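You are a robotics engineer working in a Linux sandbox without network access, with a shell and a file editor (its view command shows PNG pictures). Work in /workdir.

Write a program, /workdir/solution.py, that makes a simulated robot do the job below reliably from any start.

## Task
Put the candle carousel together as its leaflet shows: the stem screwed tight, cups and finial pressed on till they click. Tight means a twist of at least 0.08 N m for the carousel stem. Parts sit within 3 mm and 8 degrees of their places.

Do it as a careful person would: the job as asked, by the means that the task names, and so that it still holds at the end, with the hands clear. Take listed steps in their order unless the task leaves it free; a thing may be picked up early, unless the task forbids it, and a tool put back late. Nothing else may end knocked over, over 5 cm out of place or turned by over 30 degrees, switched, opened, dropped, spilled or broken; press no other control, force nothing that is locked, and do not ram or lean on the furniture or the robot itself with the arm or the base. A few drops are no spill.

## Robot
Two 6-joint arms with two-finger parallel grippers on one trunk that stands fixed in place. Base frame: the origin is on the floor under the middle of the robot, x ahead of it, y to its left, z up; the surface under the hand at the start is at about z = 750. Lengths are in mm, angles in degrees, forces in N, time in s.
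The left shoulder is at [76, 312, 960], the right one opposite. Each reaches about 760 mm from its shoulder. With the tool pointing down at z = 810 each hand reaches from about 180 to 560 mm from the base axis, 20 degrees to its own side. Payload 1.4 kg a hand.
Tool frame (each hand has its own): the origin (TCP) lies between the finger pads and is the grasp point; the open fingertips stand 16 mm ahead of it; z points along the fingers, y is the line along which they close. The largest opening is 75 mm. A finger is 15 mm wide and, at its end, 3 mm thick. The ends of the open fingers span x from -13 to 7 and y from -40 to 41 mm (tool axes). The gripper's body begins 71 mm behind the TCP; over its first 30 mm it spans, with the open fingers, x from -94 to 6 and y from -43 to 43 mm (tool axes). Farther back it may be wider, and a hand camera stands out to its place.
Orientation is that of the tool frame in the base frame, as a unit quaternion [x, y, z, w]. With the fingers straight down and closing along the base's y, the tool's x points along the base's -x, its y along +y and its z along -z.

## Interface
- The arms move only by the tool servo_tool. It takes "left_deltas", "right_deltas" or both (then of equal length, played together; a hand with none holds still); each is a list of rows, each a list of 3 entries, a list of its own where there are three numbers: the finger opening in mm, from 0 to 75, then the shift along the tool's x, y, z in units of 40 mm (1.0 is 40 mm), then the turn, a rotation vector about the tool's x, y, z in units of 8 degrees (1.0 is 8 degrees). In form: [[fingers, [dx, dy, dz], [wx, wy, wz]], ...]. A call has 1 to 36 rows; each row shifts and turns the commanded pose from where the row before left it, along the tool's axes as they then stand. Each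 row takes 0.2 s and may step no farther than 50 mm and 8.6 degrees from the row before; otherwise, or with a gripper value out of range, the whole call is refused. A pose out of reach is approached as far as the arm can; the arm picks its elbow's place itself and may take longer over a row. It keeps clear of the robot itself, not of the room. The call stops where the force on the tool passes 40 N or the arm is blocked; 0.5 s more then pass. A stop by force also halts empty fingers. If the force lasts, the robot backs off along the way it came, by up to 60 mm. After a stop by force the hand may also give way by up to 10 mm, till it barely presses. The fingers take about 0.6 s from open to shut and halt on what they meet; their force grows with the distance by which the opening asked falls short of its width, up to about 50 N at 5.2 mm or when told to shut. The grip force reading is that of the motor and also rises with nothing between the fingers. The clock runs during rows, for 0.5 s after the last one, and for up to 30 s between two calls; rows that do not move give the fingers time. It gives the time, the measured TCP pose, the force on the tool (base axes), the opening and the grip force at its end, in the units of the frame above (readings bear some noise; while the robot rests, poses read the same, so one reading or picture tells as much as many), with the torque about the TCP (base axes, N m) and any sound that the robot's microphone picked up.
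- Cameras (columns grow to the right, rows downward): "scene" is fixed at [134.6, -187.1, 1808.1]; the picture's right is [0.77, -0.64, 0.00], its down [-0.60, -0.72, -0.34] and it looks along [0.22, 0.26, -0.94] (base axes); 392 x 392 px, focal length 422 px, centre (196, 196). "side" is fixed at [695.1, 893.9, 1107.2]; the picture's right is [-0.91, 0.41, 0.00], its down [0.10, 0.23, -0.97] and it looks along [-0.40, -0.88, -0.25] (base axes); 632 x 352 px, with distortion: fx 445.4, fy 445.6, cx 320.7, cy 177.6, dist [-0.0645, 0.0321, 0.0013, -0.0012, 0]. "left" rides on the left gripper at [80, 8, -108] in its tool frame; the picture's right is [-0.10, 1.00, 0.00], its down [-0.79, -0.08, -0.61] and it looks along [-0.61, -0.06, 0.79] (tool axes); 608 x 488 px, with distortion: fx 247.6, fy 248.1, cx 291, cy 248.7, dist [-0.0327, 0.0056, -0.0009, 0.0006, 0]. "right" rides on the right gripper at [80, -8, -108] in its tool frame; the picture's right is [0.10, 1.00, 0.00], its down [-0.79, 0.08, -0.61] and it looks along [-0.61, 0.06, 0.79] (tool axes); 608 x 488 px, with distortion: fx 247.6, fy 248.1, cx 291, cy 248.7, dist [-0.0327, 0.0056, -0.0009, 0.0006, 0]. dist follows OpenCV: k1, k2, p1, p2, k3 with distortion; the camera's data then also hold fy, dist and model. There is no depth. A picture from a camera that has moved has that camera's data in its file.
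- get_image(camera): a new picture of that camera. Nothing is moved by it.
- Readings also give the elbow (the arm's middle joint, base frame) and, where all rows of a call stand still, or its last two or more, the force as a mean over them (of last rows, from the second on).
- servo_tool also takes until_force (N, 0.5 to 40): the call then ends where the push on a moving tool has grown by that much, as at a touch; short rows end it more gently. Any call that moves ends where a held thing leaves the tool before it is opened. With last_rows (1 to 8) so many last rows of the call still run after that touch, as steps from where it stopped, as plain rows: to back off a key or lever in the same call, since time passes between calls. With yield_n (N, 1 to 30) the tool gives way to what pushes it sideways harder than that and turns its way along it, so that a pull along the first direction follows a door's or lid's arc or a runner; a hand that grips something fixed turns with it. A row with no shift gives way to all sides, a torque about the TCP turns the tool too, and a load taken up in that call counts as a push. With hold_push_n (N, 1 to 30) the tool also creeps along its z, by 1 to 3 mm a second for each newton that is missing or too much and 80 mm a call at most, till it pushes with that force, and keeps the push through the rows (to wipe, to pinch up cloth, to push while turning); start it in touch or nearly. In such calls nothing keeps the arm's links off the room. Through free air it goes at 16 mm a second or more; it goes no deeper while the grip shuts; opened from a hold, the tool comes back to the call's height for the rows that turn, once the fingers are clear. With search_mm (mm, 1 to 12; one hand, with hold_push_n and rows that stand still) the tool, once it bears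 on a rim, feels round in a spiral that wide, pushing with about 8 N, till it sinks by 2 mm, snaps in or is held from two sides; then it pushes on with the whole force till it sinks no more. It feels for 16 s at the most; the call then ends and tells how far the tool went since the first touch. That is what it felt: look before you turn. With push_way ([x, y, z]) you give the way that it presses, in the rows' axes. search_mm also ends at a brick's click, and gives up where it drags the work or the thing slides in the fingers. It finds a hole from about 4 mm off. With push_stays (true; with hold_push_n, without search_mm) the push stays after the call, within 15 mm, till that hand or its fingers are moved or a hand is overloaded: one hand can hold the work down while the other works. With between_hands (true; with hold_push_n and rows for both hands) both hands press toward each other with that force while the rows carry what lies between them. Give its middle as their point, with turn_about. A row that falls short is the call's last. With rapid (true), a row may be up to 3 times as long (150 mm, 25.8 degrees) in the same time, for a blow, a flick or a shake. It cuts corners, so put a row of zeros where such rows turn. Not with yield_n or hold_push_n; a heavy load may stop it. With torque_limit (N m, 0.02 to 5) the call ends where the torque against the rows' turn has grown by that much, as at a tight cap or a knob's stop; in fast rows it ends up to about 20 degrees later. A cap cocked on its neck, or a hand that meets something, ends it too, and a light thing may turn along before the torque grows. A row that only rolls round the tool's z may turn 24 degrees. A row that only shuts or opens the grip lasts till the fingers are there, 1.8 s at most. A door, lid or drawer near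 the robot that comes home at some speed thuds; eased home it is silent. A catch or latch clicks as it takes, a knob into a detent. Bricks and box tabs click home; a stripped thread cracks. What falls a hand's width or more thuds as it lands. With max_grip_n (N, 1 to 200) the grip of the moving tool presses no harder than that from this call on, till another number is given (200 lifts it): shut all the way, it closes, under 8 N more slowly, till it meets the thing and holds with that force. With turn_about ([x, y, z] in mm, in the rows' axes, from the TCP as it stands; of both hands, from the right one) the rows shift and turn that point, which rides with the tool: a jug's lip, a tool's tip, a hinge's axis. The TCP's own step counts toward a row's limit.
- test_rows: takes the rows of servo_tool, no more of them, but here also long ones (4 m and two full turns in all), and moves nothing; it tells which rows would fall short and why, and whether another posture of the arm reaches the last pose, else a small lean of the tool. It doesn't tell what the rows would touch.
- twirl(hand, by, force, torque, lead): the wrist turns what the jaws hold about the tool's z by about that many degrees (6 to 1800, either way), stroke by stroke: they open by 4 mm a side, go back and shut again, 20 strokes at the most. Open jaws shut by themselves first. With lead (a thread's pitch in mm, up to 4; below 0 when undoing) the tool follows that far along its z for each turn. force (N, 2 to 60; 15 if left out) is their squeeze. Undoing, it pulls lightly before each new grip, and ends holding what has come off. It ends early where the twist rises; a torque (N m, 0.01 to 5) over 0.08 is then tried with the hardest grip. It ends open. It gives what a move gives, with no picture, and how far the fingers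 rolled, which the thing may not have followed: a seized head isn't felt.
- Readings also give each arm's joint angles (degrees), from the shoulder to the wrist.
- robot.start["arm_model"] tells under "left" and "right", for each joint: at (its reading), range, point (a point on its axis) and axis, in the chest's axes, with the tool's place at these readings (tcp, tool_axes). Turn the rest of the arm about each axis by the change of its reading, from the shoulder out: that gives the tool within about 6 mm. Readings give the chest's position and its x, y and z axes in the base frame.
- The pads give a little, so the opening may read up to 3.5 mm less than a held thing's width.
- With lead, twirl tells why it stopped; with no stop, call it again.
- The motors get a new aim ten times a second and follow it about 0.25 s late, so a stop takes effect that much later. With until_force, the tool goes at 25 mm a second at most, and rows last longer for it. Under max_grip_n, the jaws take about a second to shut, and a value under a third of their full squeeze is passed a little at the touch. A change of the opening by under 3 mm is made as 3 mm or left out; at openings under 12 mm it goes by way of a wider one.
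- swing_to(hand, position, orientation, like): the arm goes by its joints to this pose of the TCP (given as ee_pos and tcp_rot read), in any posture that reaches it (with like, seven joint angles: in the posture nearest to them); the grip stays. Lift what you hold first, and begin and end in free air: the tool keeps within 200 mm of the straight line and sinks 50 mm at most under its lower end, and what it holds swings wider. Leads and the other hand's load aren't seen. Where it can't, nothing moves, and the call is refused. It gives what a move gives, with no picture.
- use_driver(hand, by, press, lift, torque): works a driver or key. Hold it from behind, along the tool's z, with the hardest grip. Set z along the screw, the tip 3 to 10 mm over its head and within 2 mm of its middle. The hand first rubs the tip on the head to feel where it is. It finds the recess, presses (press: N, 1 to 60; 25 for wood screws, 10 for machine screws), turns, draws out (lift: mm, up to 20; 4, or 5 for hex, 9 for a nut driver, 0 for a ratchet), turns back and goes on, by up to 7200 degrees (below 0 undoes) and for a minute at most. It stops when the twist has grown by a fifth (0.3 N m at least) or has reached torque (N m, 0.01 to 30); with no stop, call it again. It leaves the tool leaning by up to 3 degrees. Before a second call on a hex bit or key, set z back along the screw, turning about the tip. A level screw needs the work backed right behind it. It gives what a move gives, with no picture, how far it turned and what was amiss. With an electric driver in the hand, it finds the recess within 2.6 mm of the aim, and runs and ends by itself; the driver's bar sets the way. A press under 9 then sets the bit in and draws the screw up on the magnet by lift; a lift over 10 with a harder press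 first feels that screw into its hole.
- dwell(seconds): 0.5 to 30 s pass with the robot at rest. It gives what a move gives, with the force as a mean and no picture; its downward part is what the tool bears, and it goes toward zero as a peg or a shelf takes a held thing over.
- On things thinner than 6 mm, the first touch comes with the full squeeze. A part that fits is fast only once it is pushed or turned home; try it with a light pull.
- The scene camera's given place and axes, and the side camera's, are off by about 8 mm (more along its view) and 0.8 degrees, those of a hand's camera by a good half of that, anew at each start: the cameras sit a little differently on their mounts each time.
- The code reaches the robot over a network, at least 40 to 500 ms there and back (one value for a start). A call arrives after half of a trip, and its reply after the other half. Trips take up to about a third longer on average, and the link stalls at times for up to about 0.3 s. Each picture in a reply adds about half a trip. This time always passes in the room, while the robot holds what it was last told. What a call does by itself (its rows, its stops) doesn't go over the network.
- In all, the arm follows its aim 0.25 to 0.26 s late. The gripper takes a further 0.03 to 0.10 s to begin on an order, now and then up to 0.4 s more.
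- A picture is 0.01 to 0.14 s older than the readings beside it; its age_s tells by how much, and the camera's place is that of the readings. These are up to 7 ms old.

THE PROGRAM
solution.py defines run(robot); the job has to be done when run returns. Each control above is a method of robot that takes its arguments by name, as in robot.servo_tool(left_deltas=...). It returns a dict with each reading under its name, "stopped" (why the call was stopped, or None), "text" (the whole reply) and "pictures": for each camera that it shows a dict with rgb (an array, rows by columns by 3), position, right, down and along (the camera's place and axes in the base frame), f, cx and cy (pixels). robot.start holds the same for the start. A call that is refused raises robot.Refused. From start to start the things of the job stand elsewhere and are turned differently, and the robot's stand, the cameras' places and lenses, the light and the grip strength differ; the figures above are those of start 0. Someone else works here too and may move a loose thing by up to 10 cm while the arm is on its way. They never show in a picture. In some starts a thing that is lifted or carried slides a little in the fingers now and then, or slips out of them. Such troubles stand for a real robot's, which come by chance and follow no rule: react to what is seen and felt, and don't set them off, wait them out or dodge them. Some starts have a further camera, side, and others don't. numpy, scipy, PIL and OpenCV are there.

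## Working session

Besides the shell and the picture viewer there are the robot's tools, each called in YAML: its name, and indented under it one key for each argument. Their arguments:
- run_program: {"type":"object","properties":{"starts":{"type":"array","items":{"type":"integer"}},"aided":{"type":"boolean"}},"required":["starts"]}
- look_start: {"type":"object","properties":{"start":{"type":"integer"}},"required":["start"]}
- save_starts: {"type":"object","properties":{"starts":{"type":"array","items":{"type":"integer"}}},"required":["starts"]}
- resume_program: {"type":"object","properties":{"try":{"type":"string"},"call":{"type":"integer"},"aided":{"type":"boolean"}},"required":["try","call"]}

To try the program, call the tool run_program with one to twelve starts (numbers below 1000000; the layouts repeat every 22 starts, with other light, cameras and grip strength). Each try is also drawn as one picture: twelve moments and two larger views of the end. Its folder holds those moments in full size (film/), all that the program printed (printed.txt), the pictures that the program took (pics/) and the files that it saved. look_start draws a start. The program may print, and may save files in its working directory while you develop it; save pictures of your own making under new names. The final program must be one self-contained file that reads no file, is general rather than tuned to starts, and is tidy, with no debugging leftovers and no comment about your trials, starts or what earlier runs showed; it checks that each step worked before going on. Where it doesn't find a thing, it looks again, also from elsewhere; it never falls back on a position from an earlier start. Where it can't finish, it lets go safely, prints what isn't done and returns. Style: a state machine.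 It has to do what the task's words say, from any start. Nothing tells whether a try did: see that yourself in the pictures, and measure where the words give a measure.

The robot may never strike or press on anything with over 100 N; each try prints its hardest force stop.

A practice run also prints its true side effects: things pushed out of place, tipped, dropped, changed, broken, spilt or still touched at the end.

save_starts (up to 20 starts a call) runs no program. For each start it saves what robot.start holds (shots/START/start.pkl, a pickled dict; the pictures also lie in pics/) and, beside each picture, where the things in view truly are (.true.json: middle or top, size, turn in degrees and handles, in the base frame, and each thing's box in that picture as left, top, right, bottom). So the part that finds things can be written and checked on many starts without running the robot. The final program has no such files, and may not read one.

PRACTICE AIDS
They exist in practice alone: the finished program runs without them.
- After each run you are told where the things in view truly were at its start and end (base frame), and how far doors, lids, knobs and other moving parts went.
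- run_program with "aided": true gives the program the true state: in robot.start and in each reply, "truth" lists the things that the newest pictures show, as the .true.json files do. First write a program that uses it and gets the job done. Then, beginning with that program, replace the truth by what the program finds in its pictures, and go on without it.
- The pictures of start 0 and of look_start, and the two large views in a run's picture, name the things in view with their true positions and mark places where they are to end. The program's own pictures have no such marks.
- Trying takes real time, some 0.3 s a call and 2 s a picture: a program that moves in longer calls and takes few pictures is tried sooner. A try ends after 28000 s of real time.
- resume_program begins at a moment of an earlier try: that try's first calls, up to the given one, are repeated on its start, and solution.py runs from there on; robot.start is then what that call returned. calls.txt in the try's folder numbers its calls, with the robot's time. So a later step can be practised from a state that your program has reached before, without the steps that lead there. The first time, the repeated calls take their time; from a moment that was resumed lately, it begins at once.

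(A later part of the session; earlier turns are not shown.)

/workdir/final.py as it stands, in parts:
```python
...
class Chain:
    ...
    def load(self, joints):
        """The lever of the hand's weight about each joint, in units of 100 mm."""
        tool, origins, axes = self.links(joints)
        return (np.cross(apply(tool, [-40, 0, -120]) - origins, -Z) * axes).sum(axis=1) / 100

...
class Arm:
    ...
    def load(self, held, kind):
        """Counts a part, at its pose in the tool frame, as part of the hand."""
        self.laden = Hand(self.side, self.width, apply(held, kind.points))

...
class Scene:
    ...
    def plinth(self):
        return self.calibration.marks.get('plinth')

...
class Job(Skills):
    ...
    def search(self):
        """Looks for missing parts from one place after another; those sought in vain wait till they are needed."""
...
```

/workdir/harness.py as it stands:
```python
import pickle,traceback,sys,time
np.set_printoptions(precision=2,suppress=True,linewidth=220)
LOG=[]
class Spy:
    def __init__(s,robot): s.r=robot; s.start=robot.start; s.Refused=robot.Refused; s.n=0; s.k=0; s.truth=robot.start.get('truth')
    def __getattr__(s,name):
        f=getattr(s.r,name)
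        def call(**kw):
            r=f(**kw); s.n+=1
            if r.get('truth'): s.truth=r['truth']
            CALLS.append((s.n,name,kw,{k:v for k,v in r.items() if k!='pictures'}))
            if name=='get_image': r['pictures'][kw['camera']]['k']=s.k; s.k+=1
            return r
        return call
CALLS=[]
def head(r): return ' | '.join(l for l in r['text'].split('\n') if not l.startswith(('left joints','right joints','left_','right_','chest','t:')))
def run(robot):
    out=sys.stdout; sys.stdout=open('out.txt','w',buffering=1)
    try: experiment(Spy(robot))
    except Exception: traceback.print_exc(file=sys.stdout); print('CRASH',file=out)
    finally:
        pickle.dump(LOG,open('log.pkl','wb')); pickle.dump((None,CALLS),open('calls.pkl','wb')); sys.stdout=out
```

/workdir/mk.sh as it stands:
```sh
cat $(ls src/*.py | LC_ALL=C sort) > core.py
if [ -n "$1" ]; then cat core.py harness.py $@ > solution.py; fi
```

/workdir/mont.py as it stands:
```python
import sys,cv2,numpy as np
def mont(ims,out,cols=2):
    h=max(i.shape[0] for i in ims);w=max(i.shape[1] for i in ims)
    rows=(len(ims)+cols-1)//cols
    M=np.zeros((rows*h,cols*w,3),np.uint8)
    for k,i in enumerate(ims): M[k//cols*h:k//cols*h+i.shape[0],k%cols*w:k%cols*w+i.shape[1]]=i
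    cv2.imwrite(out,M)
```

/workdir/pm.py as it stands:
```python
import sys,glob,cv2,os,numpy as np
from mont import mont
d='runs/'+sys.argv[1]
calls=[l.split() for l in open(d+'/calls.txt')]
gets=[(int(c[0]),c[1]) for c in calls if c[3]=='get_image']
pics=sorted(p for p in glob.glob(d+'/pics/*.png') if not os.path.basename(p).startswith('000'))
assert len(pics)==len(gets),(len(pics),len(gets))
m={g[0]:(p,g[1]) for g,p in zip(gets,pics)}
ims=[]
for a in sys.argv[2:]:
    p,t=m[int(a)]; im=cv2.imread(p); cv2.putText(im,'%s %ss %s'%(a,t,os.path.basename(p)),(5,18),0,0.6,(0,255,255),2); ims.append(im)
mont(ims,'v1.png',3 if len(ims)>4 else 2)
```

View /workdir/v1.png

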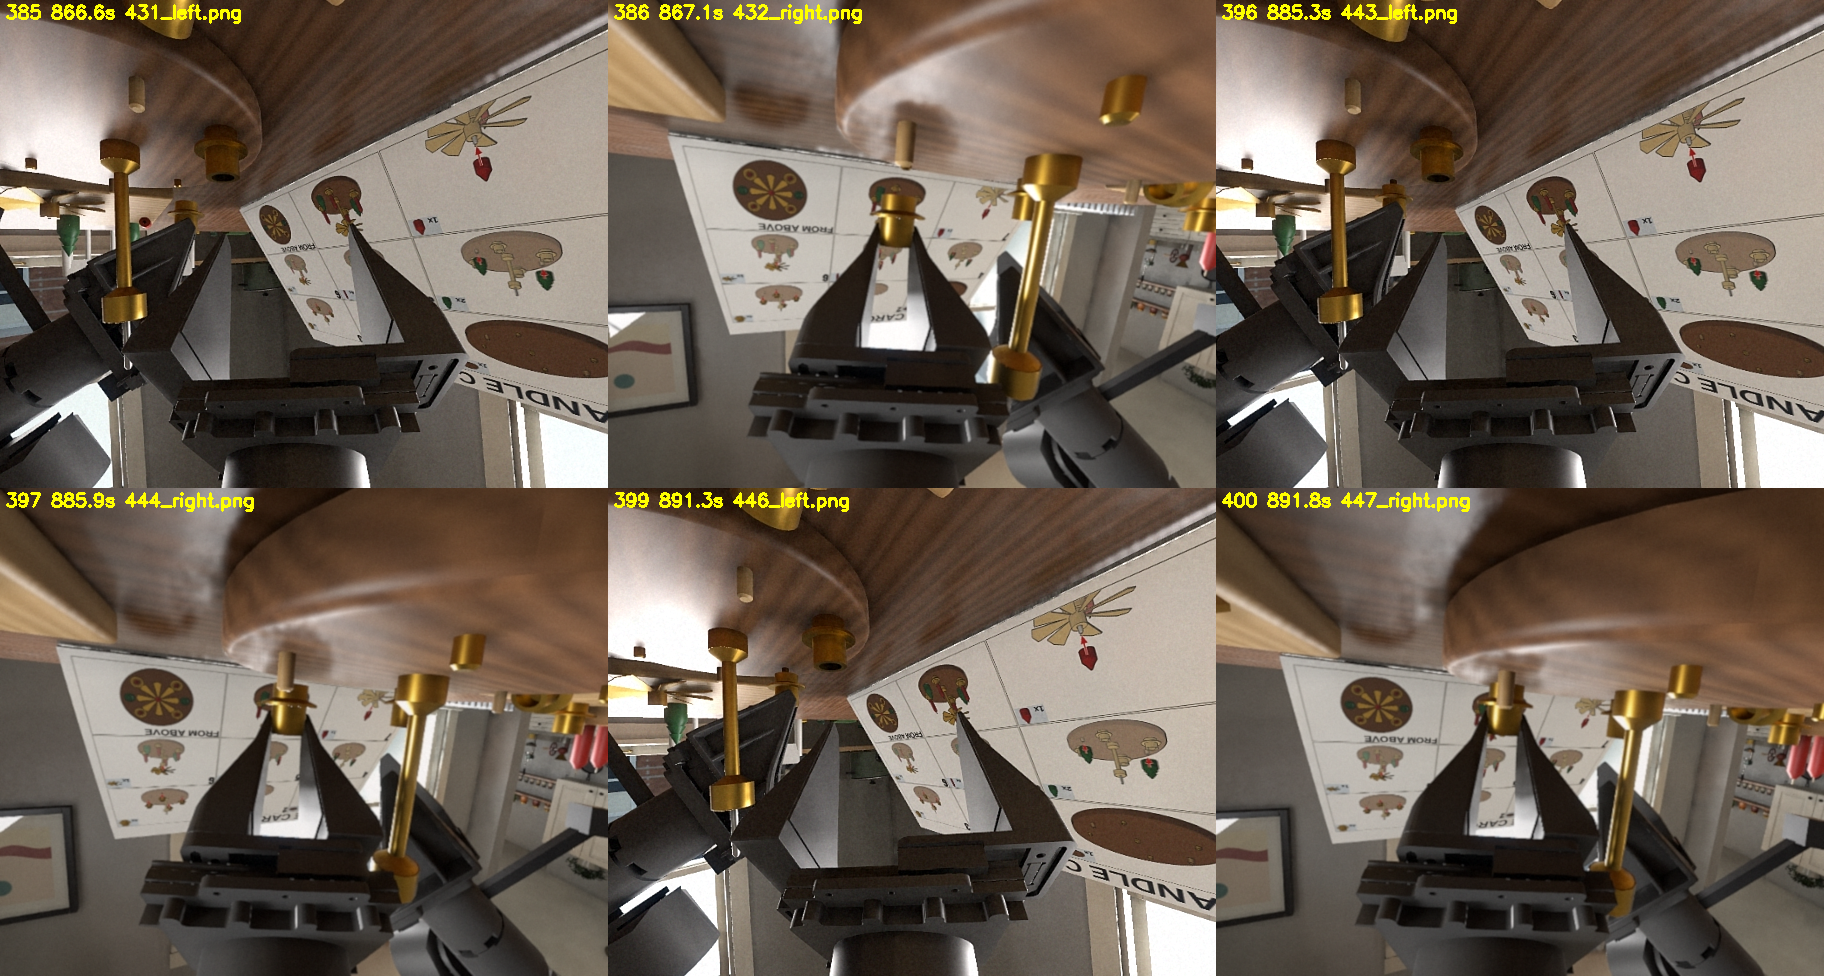

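```bash
cd /workdir; python pm.py 041_start130 411 412 423 424 437 438
```

```text
(no output)
```

View /workdir/v1.png

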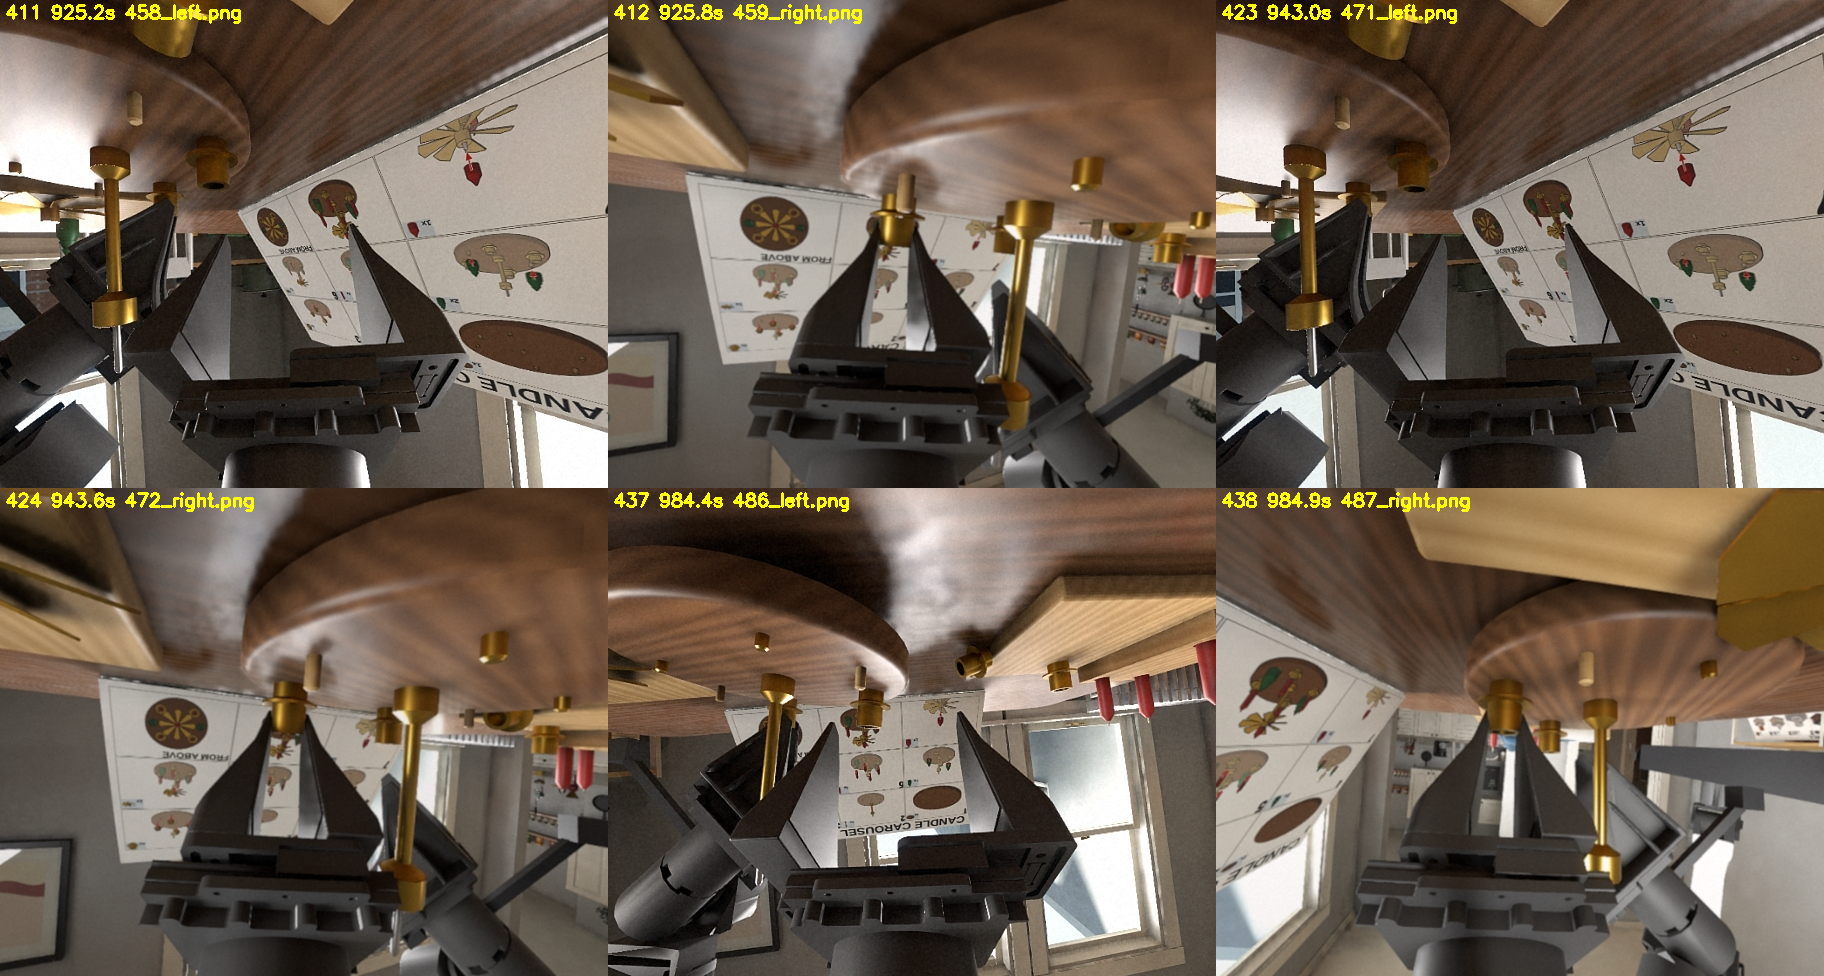

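```bash
cd /workdir; cat > t83.py <<'E'
import pickle,glob,collections,re
C=collections.Counter()
for d in sorted(glob.glob('runs/0[34]*/calls.pkl')):
    try: calls=pickle.load(open(d,'rb'))[1]
    except Exception as e: continue
    for n,name,kw,r in calls:
        h=r.get('heard')
        if h: C[name,re.sub(r'[\d.]+','#',str(h))[:110]]+=1
        elif re.search('click|snap|heard',r['text']): C[name,'TEXT',r['text'][-150:]]+=1
        if name=='get_image': C['keys',tuple(sorted(r))]+=1
for k,v in C.most_common(40): print(v,k)
E
python t83.py; cat cl.py
```

```text
13442 ('keys', ('stopped', 'taken', 'text', 'truth'))
259 ('servo_tool', 'snap')
13 ('servo_tool', 'thud')
1 ('servo_tool', 'thud, thud')
import pickle,sys,glob
C=pickle.load(open(glob.glob('runs/'+sys.argv[1]+'*')[0]+'/calls.pkl','rb'))[1]; a,b=int(sys.argv[2]),int(sys.argv[3])
for n,name,kw,r in C:
    if a<=n<=b:
        h=[k[:-7] for k in kw if k.endswith('_deltas')]; h=h[0] if h else kw.get('hand') or kw.get('camera')
        if name=='get_image': print(n,'image',h); continue
        print(n,h[0],len(kw.get(h+'_deltas',[])),r['t'],r[h+'_ee_pos'],'w',r[h+'_width'],r[h+'_gripper_force'],r[h+'_wrist_force'],r.get('heard') or '',r['stopped'] or '')
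```

```bash
cd /workdir; cat > x15.py <<'E'
STOP=lambda job,state:job.robot.n>1700 or state=='relocate' or (len(job.scene.fitted)>2 and abs(job.scene.plinth[0,3]-534)<8 and abs(job.scene.plinth[1,3])<12)
E
sh mk.sh aid.py x15.py; OMP_NUM_THREADS=1 python -c "import solution"
```

```text
(no output)
```

run_program:
  starts: [130,126]
  aided: true

```text
start 130: the program ran to its end; ended at 973 s after 432 calls; force stops 0; side effects: none; picture: runs/042_start130/film.png
truly, at the start (base frame, mm): carousel plinth middle [534.0, 0.0, 766.0], turned -90.0 degrees; carousel candle middle [472.0, 275.0, 798.0], turned 90.0 degrees; carousel candle middle [562.0, 275.0, 798.0], turned 90.0 degrees; carousel candle middle [472.0, 325.0, 798.0], turned 90.0 degrees; carousel candle middle [562.0, 325.0, 798.0], turned 90.0 degrees; wooden fir tree middle [557.0, -325.0, 795.0], turned -90.0 degrees; wooden fir tree middle [477.0, -275.0, 795.0], turned -90.0 degrees; vane wheel middle [472.0, -177.0, 776.0], turned -23.0 degrees; candle cup middle [477.0, 160.0, 780.0], turned 90.0 degrees; candle cup middle [540.0, 120.0, 766.0], turned -178.0 degrees; candle cup middle [507.0, 222.0, 780.0], turned 94.0 degrees; candle cup middle [557.0, 220.0, 780.0], turned 90.0 degrees; carousel stem middle [477.0, -325.0, 836.0], turned -90.0 degrees; finial middle [576.0, -272.0, 774.0], turned 106.0 degrees; blue gym shorts middle [420.0, 698.0, 785.0], its own corners (two of the hem, then the upper outer ends) [[451.0, 741.0, 755.0], [353.0, 721.0, 755.0], [354.0, 759.0, 774.0], [430.0, 808.0, 756.0]], the middle of its top edge [334.0, 696.0, 807.0], 21% lying open; shallow washing basket middle [410.0, 690.0, 772.0], turned 0.0 degrees
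truly, at the end (base frame, mm): carousel plinth middle [532.0, 1.0, 766.0], turned -95.0 degrees; carousel candle middle [472.0, 275.0, 798.0], turned 90.0 degrees; carousel candle middle [562.0, 275.0, 798.0], turned 90.0 degrees; carousel candle middle [472.0, 325.0, 798.0], turned 90.0 degrees; carousel candle middle [562.0, 325.0, 798.0], turned 90.0 degrees; wooden fir tree middle [557.0, -325.0, 795.0], turned -90.0 degrees; wooden fir tree middle [477.0, -275.0, 795.0], turned -90.0 degrees; vane wheel middle [472.0, -177.0, 776.0], turned -23.0 degrees; candle cup middle [583.0, 45.0, 784.0], turned 84.0 degrees; candle cup middle [540.0, 120.0, 766.0], turned -177.0 degrees; candle cup middle [576.0, -50.0, 784.0], turned 64.0 degrees; candle cup middle [557.0, 220.0, 780.0], turned 90.0 degrees; carousel stem middle [532.0, 1.0, 841.0], turned -15.0 degrees; finial middle [575.0, -272.0, 774.0], turned -167.0 degrees; candle carousel leaflet middle [810.0, 0.0, 883.0], turned -90.0 degrees; trimmings board middle [517.0, -245.0, 762.0], turned -180.0 degrees

start 126: the program ran to its end; ended at 1866 s after 897 calls; force stops 0; side effects: none; picture: runs/042_start126/film.png
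truly, at the start (base frame, mm): carousel plinth middle [518.0, 49.0, 766.0], turned -80.0 degrees; carousel candle middle [422.0, 325.0, 798.0], turned 90.0 degrees; carousel candle middle [512.0, 325.0, 798.0], turned 90.0 degrees; carousel candle middle [422.0, 375.0, 798.0], turned 90.0 degrees; carousel candle middle [512.0, 375.0, 798.0], turned 90.0 degrees; wooden fir tree middle [507.0, -275.0, 795.0], turned -90.0 degrees; wooden fir tree middle [427.0, -225.0, 795.0], turned -90.0 degrees; vane wheel middle [467.0, -145.0, 776.0], turned -90.0 degrees; candle cup middle [427.0, 210.0, 780.0], turned 90.0 degrees; candle cup middle [473.0, 206.0, 780.0], turned -171.0 degrees; candle cup middle [427.0, 270.0, 780.0], turned 90.0 degrees; candle cup middle [507.0, 270.0, 780.0], turned 90.0 degrees; carousel stem middle [427.0, -275.0, 836.0], turned -90.0 degrees; finial middle [379.0, -238.0, 758.0], turned -171.0 degrees; candle board middle [467.0, 295.0, 767.0], turned 0.0 degrees; trimmings board middle [467.0, -195.0, 762.0], turned -180.0 degrees
truly, at the end (base frame, mm): carousel plinth middle [519.0, 51.0, 766.0], turned -82.0 degrees; carousel candle middle [560.0, 105.0, 815.0], turned 60.0 degrees; carousel candle middle [478.0, -4.0, 815.0], turned 51.0 degrees; carousel candle middle [464.0, 92.0, 815.0], turned 119.0 degrees; carousel candle middle [573.0, 9.0, 815.0], turned 58.0 degrees; wooden fir tree middle [528.0, -19.0, 799.0], turned -71.0 degrees; wooden fir tree middle [509.0, 120.0, 799.0], turned -20.0 degrees; vane wheel middle [519.0, 51.0, 891.0], turned -43.0 degrees; candle cup middle [573.0, 10.0, 784.0], turned 88.0 degrees; candle cup middle [560.0, 105.0, 784.0], turned 20.0 degrees; candle cup middle [478.0, -3.0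, 784.0], turned -24.0 degrees; candle cup middle [465.0, 92.0, 784.0], turned 58.0 degrees; carousel stem middle [519.0, 51.0, 841.0], turned -12.0 degrees; finial middle [519.0, 51.0, 917.0], turned 29.0 degrees; candle board middle [467.0, 295.0, 767.0], turned 0.0 degrees; trimmings board middle [483.0, -192.0, 762.0], turned -178.0 degrees
```

```bash
cd /workdir; cat > solution.py <<'E'
def run(robot):
    s=robot.start
    print({k:v for k,v in s.items() if k not in ('pictures','arm_model','truth','text')})
    print(s.get('text'))
    r=robot.get_image(camera='right')
    print([(t['name'],[round(float(c),1) for c in t['centre']],t['tilt']) for t in r.get('truth',[]) if 'cup' in t['name'] or 'plinth' in t['name']])
    r=robot.dwell(seconds=1)
    print('dwell heard',r.get('heard'))
E
grep -n "press\|landed\|gauge\|trim" runs/042_start130/out.txt | tail -22
```

```text
50:58 gauge m [0.83 0.81 0.68] miss [ 0.7  -2.56  8.95] lean [0.05 1.03] own [-3.3  0.5 -1.1] T [534, -1, 851] -11 1 P [534, 0] -90
51:62 gauge m [0.78 0.82 0.69] miss [-2.51 -4.27  9.19] lean [0.8  1.43] own [-0.2  0.4  2.3] T [532, -2, 851] -11 2 P [534, 0] -90
52:65 gauge m [0.74 0.84 0.66] miss [-1.11  1.03 13.73] lean [0.27 0.07] own [-0.   1.7  0.2] T [533, 1, 855] -11 0 P [534, 0] -90
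53:66 trim 0.39 [ 2.03  0.6  14.9 ] 
54:70 gauge m [0.76 0.75 0.67] miss [ 1.43 -1.6   8.67] lean [0.53 0.58] own [-2.3  0.  -1.5] T [536, -1, 851] -11 1 P [534, 0] -90
55:74 gauge m [0.82 0.8  0.68] miss [ 1.13 -0.83 15.32] lean [0.71 0.73] own [0.8 0.8 1.7] T [536, -1, 857] -11 1 P [534, 0] -90
56:75 trim 0.21 [ 2.38  0.96 16.17] 
57:79 gauge m [0.84 0.83 0.66] miss [ 0.05 -0.43  2.74] lean [ 0.58 -0.27] own [-0.9 -0.7 -0.7] T [535, 1, 845] -11 0 P [534, 1] -90
92:318 gauge m [0.78 0.79 0.63] miss [ 0.37 -0.25 -0.84] lean [ 0.31 -0.26] own [-0.2 -3.1 -0.5] T [531, 1, 841] -15 0 P [531, 1] -95
133:355 gauge m [0.84 0.75 0.53] miss [ 7.6  -3.57 30.4 ] lean [-1.94  0.74] own [-3.7  2.6 -1. ] T [591, 41, 814] 84 2 P [531, 1] -95
134:358 gauge m [0.83 0.76 0.56] miss [ 4.68 -1.32 22.83] lean [-1.31  0.19] own [-1.3 -1.   0.2] T [588, 43, 806] 84 2 P [531, 1] -95
135:363 trim 0.29 [ 2.52 -1.35 15.36] 
136:368 gauge m [0.76 0.71 0.62] miss [-0.36  0.03  1.25] lean [ 0.48 -0.4 ] own [-1.2 -0.1 -0.6] T [583, 45, 785] 84 1 P [531, 1] -95
137:368 > press cpu 84
138:369 press 13 [ 0.23 -0.26  1.92] None None 
139:370 press 17 [-0.17 -0.08  0.61] None snap 
167:417 gauge m [0.53 0.71 0.35] miss [10.15 -4.83 10.43] lean [-1.33 -1.3 ] own [-3.4  1.3  1. ] T [585, -55, 795] 62 2 P [531, 1] -95
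168:420 gauge m [0.58 0.68 0.34] miss [ 4.97 -3.8   8.85] lean [-0.07 -0.43] own [-0.9 -1.5  0.2] T [580, -54, 793] 62 0 P [531, 1] -95
169:425 trim 0.33 [ 0.01 -0.19  4.24] 
170:428 gauge m [0.51 0.63 0.34] miss [ 0.58 -0.05  1.42] lean [2.38 0.17] own [-1.3 -0.5 -1.5] T [576, -50, 786] 64 3 P [531, 1] -95
171:428 > press cpu 105
172:429 press 13 [1.31 0.35 0.89] None snap 
```

resume_program:
  try: "041_start130"
  call: 398
  aided: true

```text
start 130: the program ran to its end; ended at 893 s after 2 calls; force stops 0; side effects: cc cup2 is still touched; picture: runs/043_start130/film.png
truly, at the start (base frame, mm): carousel plinth middle [534.0, 0.0, 766.0], turned -90.0 degrees; carousel candle middle [472.0, 275.0, 798.0], turned 90.0 degrees; carousel candle middle [562.0, 275.0, 798.0], turned 90.0 degrees; carousel candle middle [472.0, 325.0, 798.0], turned 90.0 degrees; carousel candle middle [562.0, 325.0, 798.0], turned 90.0 degrees; wooden fir tree middle [557.0, -325.0, 795.0], turned -90.0 degrees; wooden fir tree middle [477.0, -275.0, 795.0], turned -90.0 degrees; vane wheel middle [472.0, -177.0, 776.0], turned -23.0 degrees; candle cup middle [477.0, 160.0, 780.0], turned 90.0 degrees; candle cup middle [540.0, 120.0, 766.0], turned -178.0 degrees; candle cup middle [507.0, 222.0, 780.0], turned 94.0 degrees; candle cup middle [557.0, 220.0, 780.0], turned 90.0 degrees; carousel stem middle [477.0, -325.0, 836.0], turned -90.0 degrees; finial middle [576.0, -272.0, 774.0], turned 106.0 degrees; blue gym shorts middle [420.0, 698.0, 785.0], its own corners (two of the hem, then the upper outer ends) [[451.0, 741.0, 755.0], [353.0, 721.0, 755.0], [354.0, 759.0, 774.0], [430.0, 808.0, 756.0]], the middle of its top edge [334.0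, 696.0, 807.0], 21% lying open; shallow washing basket middle [410.0, 690.0, 772.0], turned 0.0 degrees
truly, at the end (base frame, mm): carousel plinth middle [532.0, 0.0, 766.0], turned -94.0 degrees; carousel candle middle [472.0, 275.0, 798.0], turned 90.0 degrees; carousel candle middle [562.0, 275.0, 798.0], turned 90.0 degrees; carousel candle middle [472.0, 325.0, 798.0], turned 90.0 degrees; carousel candle middle [562.0, 325.0, 798.0], turned 90.0 degrees; wooden fir tree middle [557.0, -325.0, 795.0], turned -90.0 degrees; wooden fir tree middle [477.0, -275.0, 795.0], turned -90.0 degrees; vane wheel middle [472.0, -177.0, 776.0], turned -23.0 degrees; candle cup middle [583.0, 45.0, 784.0], turned 68.0 degrees; candle cup middle [540.0, 120.0, 766.0], turned -178.0 degrees; candle cup middle [577.0, -51.0, 784.0], turned 62.0 degrees; candle cup middle [557.0, 220.0, 780.0], turned 90.0 degrees; carousel stem middle [532.0, 0.0, 841.0], turned -10.0 degrees; finial middle [575.0, -272.0, 774.0], turned -167.0 degrees; trimmings board middle [517.0, -245.0, 762.0], turned 180.0 degrees; candle carousel leaflet middle [810.0, 0.0, 883.0], turned -90.0 degrees
{'stopped': None, 't': 891.0, 'left_ee_pos': [612.3, 72.5, 845.2], 'left_tcp_rot': [0.384, 0.822, -0.178, 0.381], 'left_wrist_force': [0.4, 1.0, -0.6], 'left_mean force': [0.21, -0.37, -0.04], 'left_ft_torque': [-0.02, 0.04, -0.01], 'left_width': 75.1, 'left_gripper_force': 0.0, 'left_joint angles': [17.2, 50.6, 0.0, 73.7, 11.0, 65.4, -22.7], 'left_elbow': [273.9, 233.9, 1127.0], 'right_ee_pos': [574.6, -52.6, 799.0], 'right_tcp_rot': [-0.132, 0.86, 0.082, 0.485], 'right_wrist_force': [-2.9, -0.8, 8.4], 'right_mean force': [-3.52, -1.05, 8.56], 'right_ft_torque': [0.01, -0.03, 0.04], 'right_width': 18.0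, 'right_gripper_force': 55.0, 'right_joint angles': [27.5, 46.8, 0.0, 102.5, -28.0, 97.8, 5.6], 'right_elbow': [247.9, -201.9, 1141.2], "right joints allow a turn about the tool's z of": [110.0, -120.0], 'chest position': [-0.3, 0.0, 960.1], 'chest axes': [[1.0, 0.0, 0.0002], [0.0, 1.0, 0.0], [-0.0002, 0.0, 1.0]]}
t: 891.0
left_ee_pos: [612.3, 72.5, 845.2]
left_tcp_rot: [0.384, 0.822, -0.178, 0.381]
left_wrist_force: [0.4, 1.0, -0.6]
left_mean force: [0.21, -0.37, -0.04]
left_ft_torque: [-0.02, 0.04, -0.01]
left_width: 75.1
left_gripper_force: 0.0
left_joint angles: [17.2, 50.6, 0.0, 73.7, 11.0, 65.4, -22.7]
left_elbow: [273.9, 233.9, 1127.0]
right_ee_pos: [574.6, -52.6, 799.0]
right_tcp_rot: [-0.132, 0.86, 0.082, 0.485]
right_wrist_force: [-2.9, -0.8, 8.4]
right_mean force: [-3.52, -1.05, 8.56]
right_ft_torque: [0.01, -0.03, 0.04]
right_width: 18.0
right_gripper_force: 55.0
right_joint angles: [27.5, 46.8, 0.0, 102.5, -28.0, 97.8, 5.6]
right_elbow: [247.9, -201.9, 1141.2]
right joints allow a turn about the tool's z of: [110.0, -120.0]
chest position: [-0.3, 0.0, 960.1]
chest axes: [[1.0, 0.0, 0.0002], [0.0, 1.0, 0.0], [-0.0002, 0.0, 1.0]]
[('carousel plinth', [533.0, 0.0, 766.0], 0), ('candle cup', [583.0, 46.0, 784.0], 0), ('candle cup', [540.0, 120.0, 766.0], 71), ('candle cup', [579.0, -49.0, 791.0], 1), ('candle cup', [557.0, 220.0, 780.0], 0)]
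dwell heard snap
```

resume_program:
  try: "041_start130"
  call: 401
  aided: true

```text
start 130: the program ran to its end; ended at 898 s after 2 calls; force stops 0; side effects: cc cup2 is still touched; picture: runs/044_start130/film.png
truly, at the start (base frame, mm): carousel plinth middle [534.0, 0.0, 766.0], turned -90.0 degrees; carousel candle middle [472.0, 275.0, 798.0], turned 90.0 degrees; carousel candle middle [562.0, 275.0, 798.0], turned 90.0 degrees; carousel candle middle [472.0, 325.0, 798.0], turned 90.0 degrees; carousel candle middle [562.0, 325.0, 798.0], turned 90.0 degrees; wooden fir tree middle [557.0, -325.0, 795.0], turned -90.0 degrees; wooden fir tree middle [477.0, -275.0, 795.0], turned -90.0 degrees; vane wheel middle [472.0, -177.0, 776.0], turned -23.0 degrees; candle cup middle [477.0, 160.0, 780.0], turned 90.0 degrees; candle cup middle [540.0, 120.0, 766.0], turned -178.0 degrees; candle cup middle [507.0, 222.0, 780.0], turned 94.0 degrees; candle cup middle [557.0, 220.0, 780.0], turned 90.0 degrees; carousel stem middle [477.0, -325.0, 836.0], turned -90.0 degrees; finial middle [576.0, -272.0, 774.0], turned 106.0 degrees; blue gym shorts middle [420.0, 698.0, 785.0], its own corners (two of the hem, then the upper outer ends) [[451.0, 741.0, 755.0], [353.0, 721.0, 755.0], [354.0, 759.0, 774.0], [430.0, 808.0, 756.0]], the middle of its top edge [334.0, 696.0, 807.0], 21% lying open; shallow washing basket middle [410.0, 690.0, 772.0], turned 0.0 degrees
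truly, at the end (base frame, mm): carousel plinth middle [532.0, 0.0, 766.0], turned -93.0 degrees; carousel candle middle [472.0, 275.0, 798.0], turned 90.0 degrees; carousel candle middle [562.0, 275.0, 798.0], turned 90.0 degrees; carousel candle middle [472.0, 325.0, 798.0], turned 90.0 degrees; carousel candle middle [562.0, 325.0, 798.0], turned 90.0 degrees; wooden fir tree middle [557.0, -325.0, 795.0], turned -90.0 degrees; wooden fir tree middle [477.0, -275.0, 795.0], turned -90.0 degrees; vane wheel middle [472.0, -177.0, 776.0], turned -23.0 degrees; candle cup middle [583.0, 45.0, 784.0], turned 68.0 degrees; candle cup middle [540.0, 120.0, 766.0], turned -178.0 degrees; candle cup middle [577.0, -51.0, 784.0], turned 62.0 degrees; candle cup middle [557.0, 220.0, 780.0], turned 90.0 degrees; carousel stem middle [532.0, 0.0, 841.0], turned -9.0 degrees; finial middle [575.0, -272.0, 774.0], turned -167.0 degrees; trimmings board middle [517.0, -245.0, 762.0], turned 180.0 degrees; candle carousel leaflet middle [810.0, 0.0, 883.0], turned -90.0 degrees
{'stopped': None, 't': 895.9, 'left_ee_pos': [612.3, 72.7, 845.1], 'left_tcp_rot': [0.384, 0.822, -0.178, 0.381], 'left_wrist_force': [0.3, 1.1, -0.6], 'left_mean force': [0.14, -0.34, -0.05], 'left_ft_torque': [-0.02, 0.04, -0.01], 'left_width': 75.1, 'left_gripper_force': 0.0, 'left_joint angles': [17.2, 50.6, 0.0, 73.7, 11.0, 65.4, -22.7], 'left_elbow': [273.9, 233.9, 1127.0], 'right_ee_pos': [573.5, -52.4, 794.4], 'right_tcp_rot': [-0.133, 0.862, 0.081, 0.482], 'right_wrist_force': [-4.2, -2.0, 4.8], 'right_mean force': [-5.32, -2.56, 5.83], 'right_ft_torque': [-0.04, -0.03, 0.05], 'right_width': 18.0, 'right_gripper_force': 55.0, 'right_joint angles': [27.6, 47.3, 0.0, 102.3, -27.9, 98.0, 5.6], 'right_elbow':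 [249.9, -200.9, 1139.2], "right joints allow a turn about the tool's z of": [110.0, -120.0], 'chest position': [-0.3, 0.0, 960.1], 'chest axes': [[1.0, 0.0, 0.0002], [0.0, 1.0, 0.0], [-0.0002, 0.0, 1.0]]}
t: 895.9
left_ee_pos: [612.3, 72.7, 845.1]
left_tcp_rot: [0.384, 0.822, -0.178, 0.381]
left_wrist_force: [0.3, 1.1, -0.6]
left_mean force: [0.14, -0.34, -0.05]
left_ft_torque: [-0.02, 0.04, -0.01]
left_width: 75.1
left_gripper_force: 0.0
left_joint angles: [17.2, 50.6, 0.0, 73.7, 11.0, 65.4, -22.7]
left_elbow: [273.9, 233.9, 1127.0]
right_ee_pos: [573.5, -52.4, 794.4]
right_tcp_rot: [-0.133, 0.862, 0.081, 0.482]
right_wrist_force: [-4.2, -2.0, 4.8]
right_mean force: [-5.32, -2.56, 5.83]
right_ft_torque: [-0.04, -0.03, 0.05]
right_width: 18.0
right_gripper_force: 55.0
right_joint angles: [27.6, 47.3, 0.0, 102.3, -27.9, 98.0, 5.6]
right_elbow: [249.9, -200.9, 1139.2]
right joints allow a turn about the tool's z of: [110.0, -120.0]
chest position: [-0.3, 0.0, 960.1]
chest axes: [[1.0, 0.0, 0.0002], [0.0, 1.0, 0.0], [-0.0002, 0.0, 1.0]]
[('carousel plinth', [532.0, 0.0, 766.0], 0), ('candle cup', [583.0, 45.0, 784.0], 0), ('candle cup', [540.0, 120.0, 766.0], 71), ('candle cup', [577.0, -51.0, 784.0], 0), ('candle cup', [557.0, 220.0, 780.0], 0)]
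dwell heard None
```

```bash
cd /workdir; grep -l "plinth is not seen" runs/*/out.txt runs/*/printed.txt 2>/dev/null; grep -c "does not click" runs/0[34]*/out.txt | grep -v ":0"; n=$(grep -n "choose finial" runs/042_start126/out.txt | head -1 | cut -d: -f1); tail -n +$n runs/042_start126/out.txt | cut -c1-190 | grep -v anchor
```

```text
runs/035_start62/out.txt
runs/041_start130/printed.txt
runs/033_start48/out.txt:1
runs/038_start107/out.txt:1
795 choose finial [ 381. -231.  760.] 89 r c43 l-80 a13 26/31>-90/9 [320. -73. 758.] 115 
795 > sight cpu 236
799  target finial 0.78 [-2.4  4.8  0.3  0.3  0.   1.7] T [379, -238, 758] -171 90 P [518, 51] -82
799 > grasp cpu 236
802  above 0.81 [-1.9 -1.4  0.8  0.   0.  -1. ] T [379, -238, 758] -171 90 P [518, 51] -82
grasp: the fingers have missed the finial
813 > recover cpu 237
815 > withdraw cpu 237
818 > search cpu 237
818 > choose cpu 237
818 choose finial [ 379. -226.  758.] 89 r c27 l-92 a13 0/19>-97/2 [320.  73. 758.] 107 
818 > sight cpu 253
821  target finial 0.67 [12.3  0.5  0.4 -0.6 -0.1 -7.8] T [393, -236, 758] 1 90 P [518, 51] -82
821 > choose cpu 254
821 > reconsider cpu 258
821 > search cpu 258
825 found finial 0.71 [ 387. -227.  769.] 91 
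825 > choose cpu 260
825 choose finial [ 387. -227.  769.] 91 r c41 l-59 a10 62/36>29/59 seat 41 
825 > sight cpu 261
827  target finial 0.71 [ 3.1  0.2 -2.2 -0.4 -0.  -2.1] T [393, -236, 758] 1 90 P [518, 51] -82
827 > grasp cpu 262
829  above 0.67 [-1.3  0.4 -0.2  0.2  0.   0.8] T [393, -236, 758] 1 90 P [518, 51] -82
grasp: the fingers have missed the finial
842 > recover cpu 262
844 > withdraw cpu 262
846 > search cpu 262
846 > choose cpu 262
846 choose finial [ 390. -226.  763.] 91 r c52 l-70 a13 39/36>49/69 seat 52 
846 > sight cpu 265
849  target finial 0.73 [ 5.7 -0.2 -2.  -0.  -0.  -0.5] T [398, -236, 758] 0 90 P [518, 51] -82
849 > grasp cpu 266
851  above 0.78 [-0.7  0.5 -0.7  0.6  0.   2.1] T [398, -236, 758] 0 90 P [518, 51] -82
866 grip 14.6 50.0 
867 > carry cpu 266
868 > watch cpu 267
871 gauge m [0.78 0.59 0.53] miss [-0.18  5.99 26.01] lean [-4.41 -2.11] own [-1.8 -2.9  1.4] T [517, 56, 943] 29 5 P [518, 51] -82
874 gauge m [0.8  0.61 0.5 ] miss [ 4.24 -0.45 22.74] lean [-1.75 -0.91] own [-2.3  2.5 -0.1] T [522, 49, 940] 28 2 P [518, 51] -82
880 trim 0.26 [ 0.47  0.37 11.71] 
884 gauge m [0.76 0.62 0.66] miss [0.48 0.35 0.24] lean [0.43 0.31] own [-2.  -0.4 -1.4] T [518, 51, 918] 29 1 P [518, 51] -82
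884 > press cpu 275
885 press 13 [1.31 1.06 1.16] None None 
886 press 17 [ 1.31  0.81 -0.56] None snap 
886 > release cpu 275
Fitted: finial
889 > choose cpu 275
889 > review cpu 275
896 check tree 0.64 109 [-1.2 -1.9  2.5  0.3  1.  -0. ] T [528, -19, 799] -71 0 P [519, 51] -82
896 check tree 0.76 124 [ 0.1 -1.9 -0.3  0.3  0.7 -0. ] T [509, 120, 799] -20 0 P [519, 51] -82
896 check candle 0.72 70 [ 1.  -0.7 -0.  -0.2  1.7 -0. ] T [573, 9, 815] 58 0 P [519, 51] -82
896 check candle 0.78 61 [-0.5 -2.3 -0.5 -0.2  0.1 -0. ] T [560, 105, 815] 60 0 P [519, 51] -82
896 check candle 0.74 152 [ 0.5 -1.7  3.2  1.   0.   0. ] T [478, -4, 815] 51 0 P [519, 51] -82
896 check candle 0.82 140 [ 0.7 -2.3 -1.2 -0.3  0.3 -0. ] T [464, 92, 815] 119 0 P [519, 51] -82
The carousel is put together.
end cpu 279.973401736
```

```bash
cd /workdir; python cl.py 042_start126 800 816; python cl.py 042_start126 828 843;  python cl.py 042_start126 850 868; grep -c "missed the finial\|finial is lost" runs/0[34]*/out.txt runs/041*/printed.txt | grep -v ":0"
```

```text
800 r 36 1655.4 [375.1, -231.9, 802.9] w 27.8 0.2 [0.0, 0.2, 1.0]  
801 r 5 1657.0 [375.4, -231.2, 803.0] w 27.8 0.0 [0.2, 0.1, -1.3]  
802 image right
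803 r 8 1659.4 [380.5, -231.3, 779.0] w 27.8 0.2 [0.6, 0.0, -0.4]  
804 r 8 1661.5 [374.7, -231.0, 770.0] w 27.8 0.1 [-0.6, -0.7, -0.4]  
805 r 2 1662.5 [375.8, -230.2, 770.0] w 27.8 0.0 [1.1, 0.1, 1.0]  
806 r 2 1663.5 [377.3, -230.1, 769.6] w 27.8 0.6 [0.0, -1.2, 0.6]  
807 r 2 1664.4 [377.9, -230.1, 769.6] w 27.8 0.2 [-2.2, -1.0, 2.7]  
808 r 2 1665.4 [377.6, -229.4, 769.5] w 27.8 0.5 [-3.9, -1.8, 4.8]  
809 r 2 1666.4 [377.6, -229.2, 769.6] w 27.8 0.2 [-3.6, -3.4, 6.1]  
810 r 2 1667.3 [377.6, -229.3, 769.6] w 27.8 0.3 [-2.5, -3.1, 4.9]  
811 r 2 1668.3 [377.7, -229.3, 769.6] w 27.8 0.3 [-3.6, -3.4, 5.8]  
812 r 6 1670.1 [377.7, -229.3, 769.4] w 27.8 0.0 [-4.8, -4.1, 9.9]  
813 r 8 1672.2 [383.1, -225.0, 775.6] w 0.0 38.3 [-0.8, 0.3, 1.6]  
814 l 3 1673.4 [310.1, 399.2, 995.8] w 28.4 0.0 [-0.9, 0.3, 0.1]  
815 r 3 1674.6 [383.3, -224.5, 776.0] w 0.0 39.0 [-1.6, -0.3, 1.8]  
816 r 3 1675.8 [386.5, -223.3, 778.8] w 28.1 0.2 [-0.7, 0.9, 1.3]  
828 r 15 1728.1 [390.1, -235.5, 813.1] w 27.8 0.0 [0.3, -0.6, -0.3]  
829 image right
830 r 9 1730.7 [400.0, -236.0, 787.2] w 27.8 0.0 [0.2, 0.0, 0.0]  
831 r 7 1732.7 [397.2, -235.2, 785.4] w 27.8 0.0 [-0.8, 0.2, 0.6]  
832 r 2 1733.7 [397.2, -235.8, 784.5] w 27.8 0.2 [-0.7, -0.5, 0.8]  
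833 r 8 1735.8 [390.2, -233.7, 774.2] w 27.8 0.2 [-0.1, 0.5, -0.3]  
834 r 2 1736.8 [390.0, -232.2, 774.3] w 27.8 0.1 [0.1, -0.1, 0.4]  
835 r 2 1737.8 [389.8, -230.8, 774.4] w 27.8 0.3 [0.4, -0.4, -0.7]  
836 r 2 1738.7 [389.7, -229.5, 774.1] w 27.8 0.4 [-0.7, -0.1, -0.8]  
837 r 2 1739.7 [390.0, -227.7, 773.9] w 27.8 0.2 [-0.5, -1.3, -0.9]  
838 r 2 1740.7 [390.2, -226.6, 773.9] w 27.8 0.1 [-1.0, -0.2, 0.1]  
839 r 2 1741.6 [390.2, -226.6, 773.8] w 27.8 0.1 [-1.0, -0.5, 3.5]  
840 r 2 1742.6 [390.2, -227.2, 773.7] w 27.8 0.0 [-0.7, -0.3, 3.3]  
841 r 7 1744.6 [390.1, -227.4, 773.5] w 27.8 0.0 [-1.1, 0.2, 4.8]  
842 r 8 1746.8 [388.8, -225.3, 776.9] w 0.0 38.2 [-1.2, -0.3, -1.0]  
843 l 3 1747.9 [310.5, 400.3, 997.4] w 28.4 0.0 [0.3, 0.4, 0.6]  
850 r 24 1767.2 [394.1, -234.2, 808.0] w 28.4 0.0 [-1.1, 1.0, -0.8]  
851 image right
852 r 9 1769.8 [396.1, -232.8, 780.3] w 28.6 0.4 [-2.1, -1.7, 2.2]  
853 r 7 1771.8 [396.1, -232.9, 780.3] w 28.6 1.0 [-2.1, -0.3, 2.2]  
854 r 7 1773.7 [396.3, -233.1, 780.3] w 28.6 0.5 [-1.9, -0.6, 2.2]  
855 r 7 1775.7 [396.4, -233.3, 780.3] w 28.6 1.2 [-2.0, -0.5, 1.7]  
856 r 7 1777.7 [396.5, -233.0, 780.4] w 28.6 0.4 [-1.4, -0.2, 1.2]  
857 r 8 1779.9 [391.6, -231.7, 770.3] w 28.4 0.2 [-1.3, -1.1, 0.6]  
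858 r 2 1780.8 [392.2, -231.0, 769.9] w 28.4 0.1 [-3.1, -2.2, 4.9]  
859 r 2 1781.8 [392.4, -231.1, 769.8] w 28.4 0.0 [-3.6, -3.8, 6.5]  
860 r 2 1782.8 [392.9, -230.5, 769.9] w 28.4 0.1 [-2.5, -3.3, 4.9]  
861 r 2 1783.7 [393.4, -230.1, 769.8] w 28.4 0.1 [-1.4, -0.4, 1.4]  
862 r 2 1784.7 [393.6, -230.0, 769.8] w 28.4 0.0 [-1.3, -1.8, 1.2]  
863 r 2 1785.7 [393.9, -229.8, 769.8] w 28.4 0.0 [-1.8, -1.8, 1.1]  
864 r 2 1786.6 [394.1, -229.8, 770.0] w 28.4 0.1 [-0.9, -1.7, 2.1]  
865 r 6 1788.4 [394.2, -230.8, 769.9] w 28.4 0.0 [-1.3, -0.2, 3.6]  
866 r 8 1790.6 [394.9, -229.4, 772.3] w 14.6 50.0 [-0.5, 0.0, 0.4]  
867 r 10 1793.1 [396.5, -229.4, 807.2] w 14.6 49.8 [0.4, 0.4, -0.1]  
868 r 29 1800.0 [507.9, 48.9, 937.6] w 14.6 49.8 [-0.5, -0.3, -0.1]  
runs/032_start66/out.txt:1
runs/033_start46/out.txt:1
runs/033_start48/out.txt:1
runs/034_start57/out.txt:1
runs/038_start104/out.txt:1
runs/040_start112/out.txt:1
runs/042_start126/out.txt:2
runs/041_start126/printed.txt:3
runs/041_start133/printed.txt:1
```

```bash
cd /workdir; python pm.py 042_start126 799 802 821 829 849 851 2>&1 | tail -1; cat t60.py
```

```text
from lg import *
import sys
L=Log(sys.argv[1]); L.show([int(a) for a in sys.argv[2:]],size=400,cols=3,half=None)
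```

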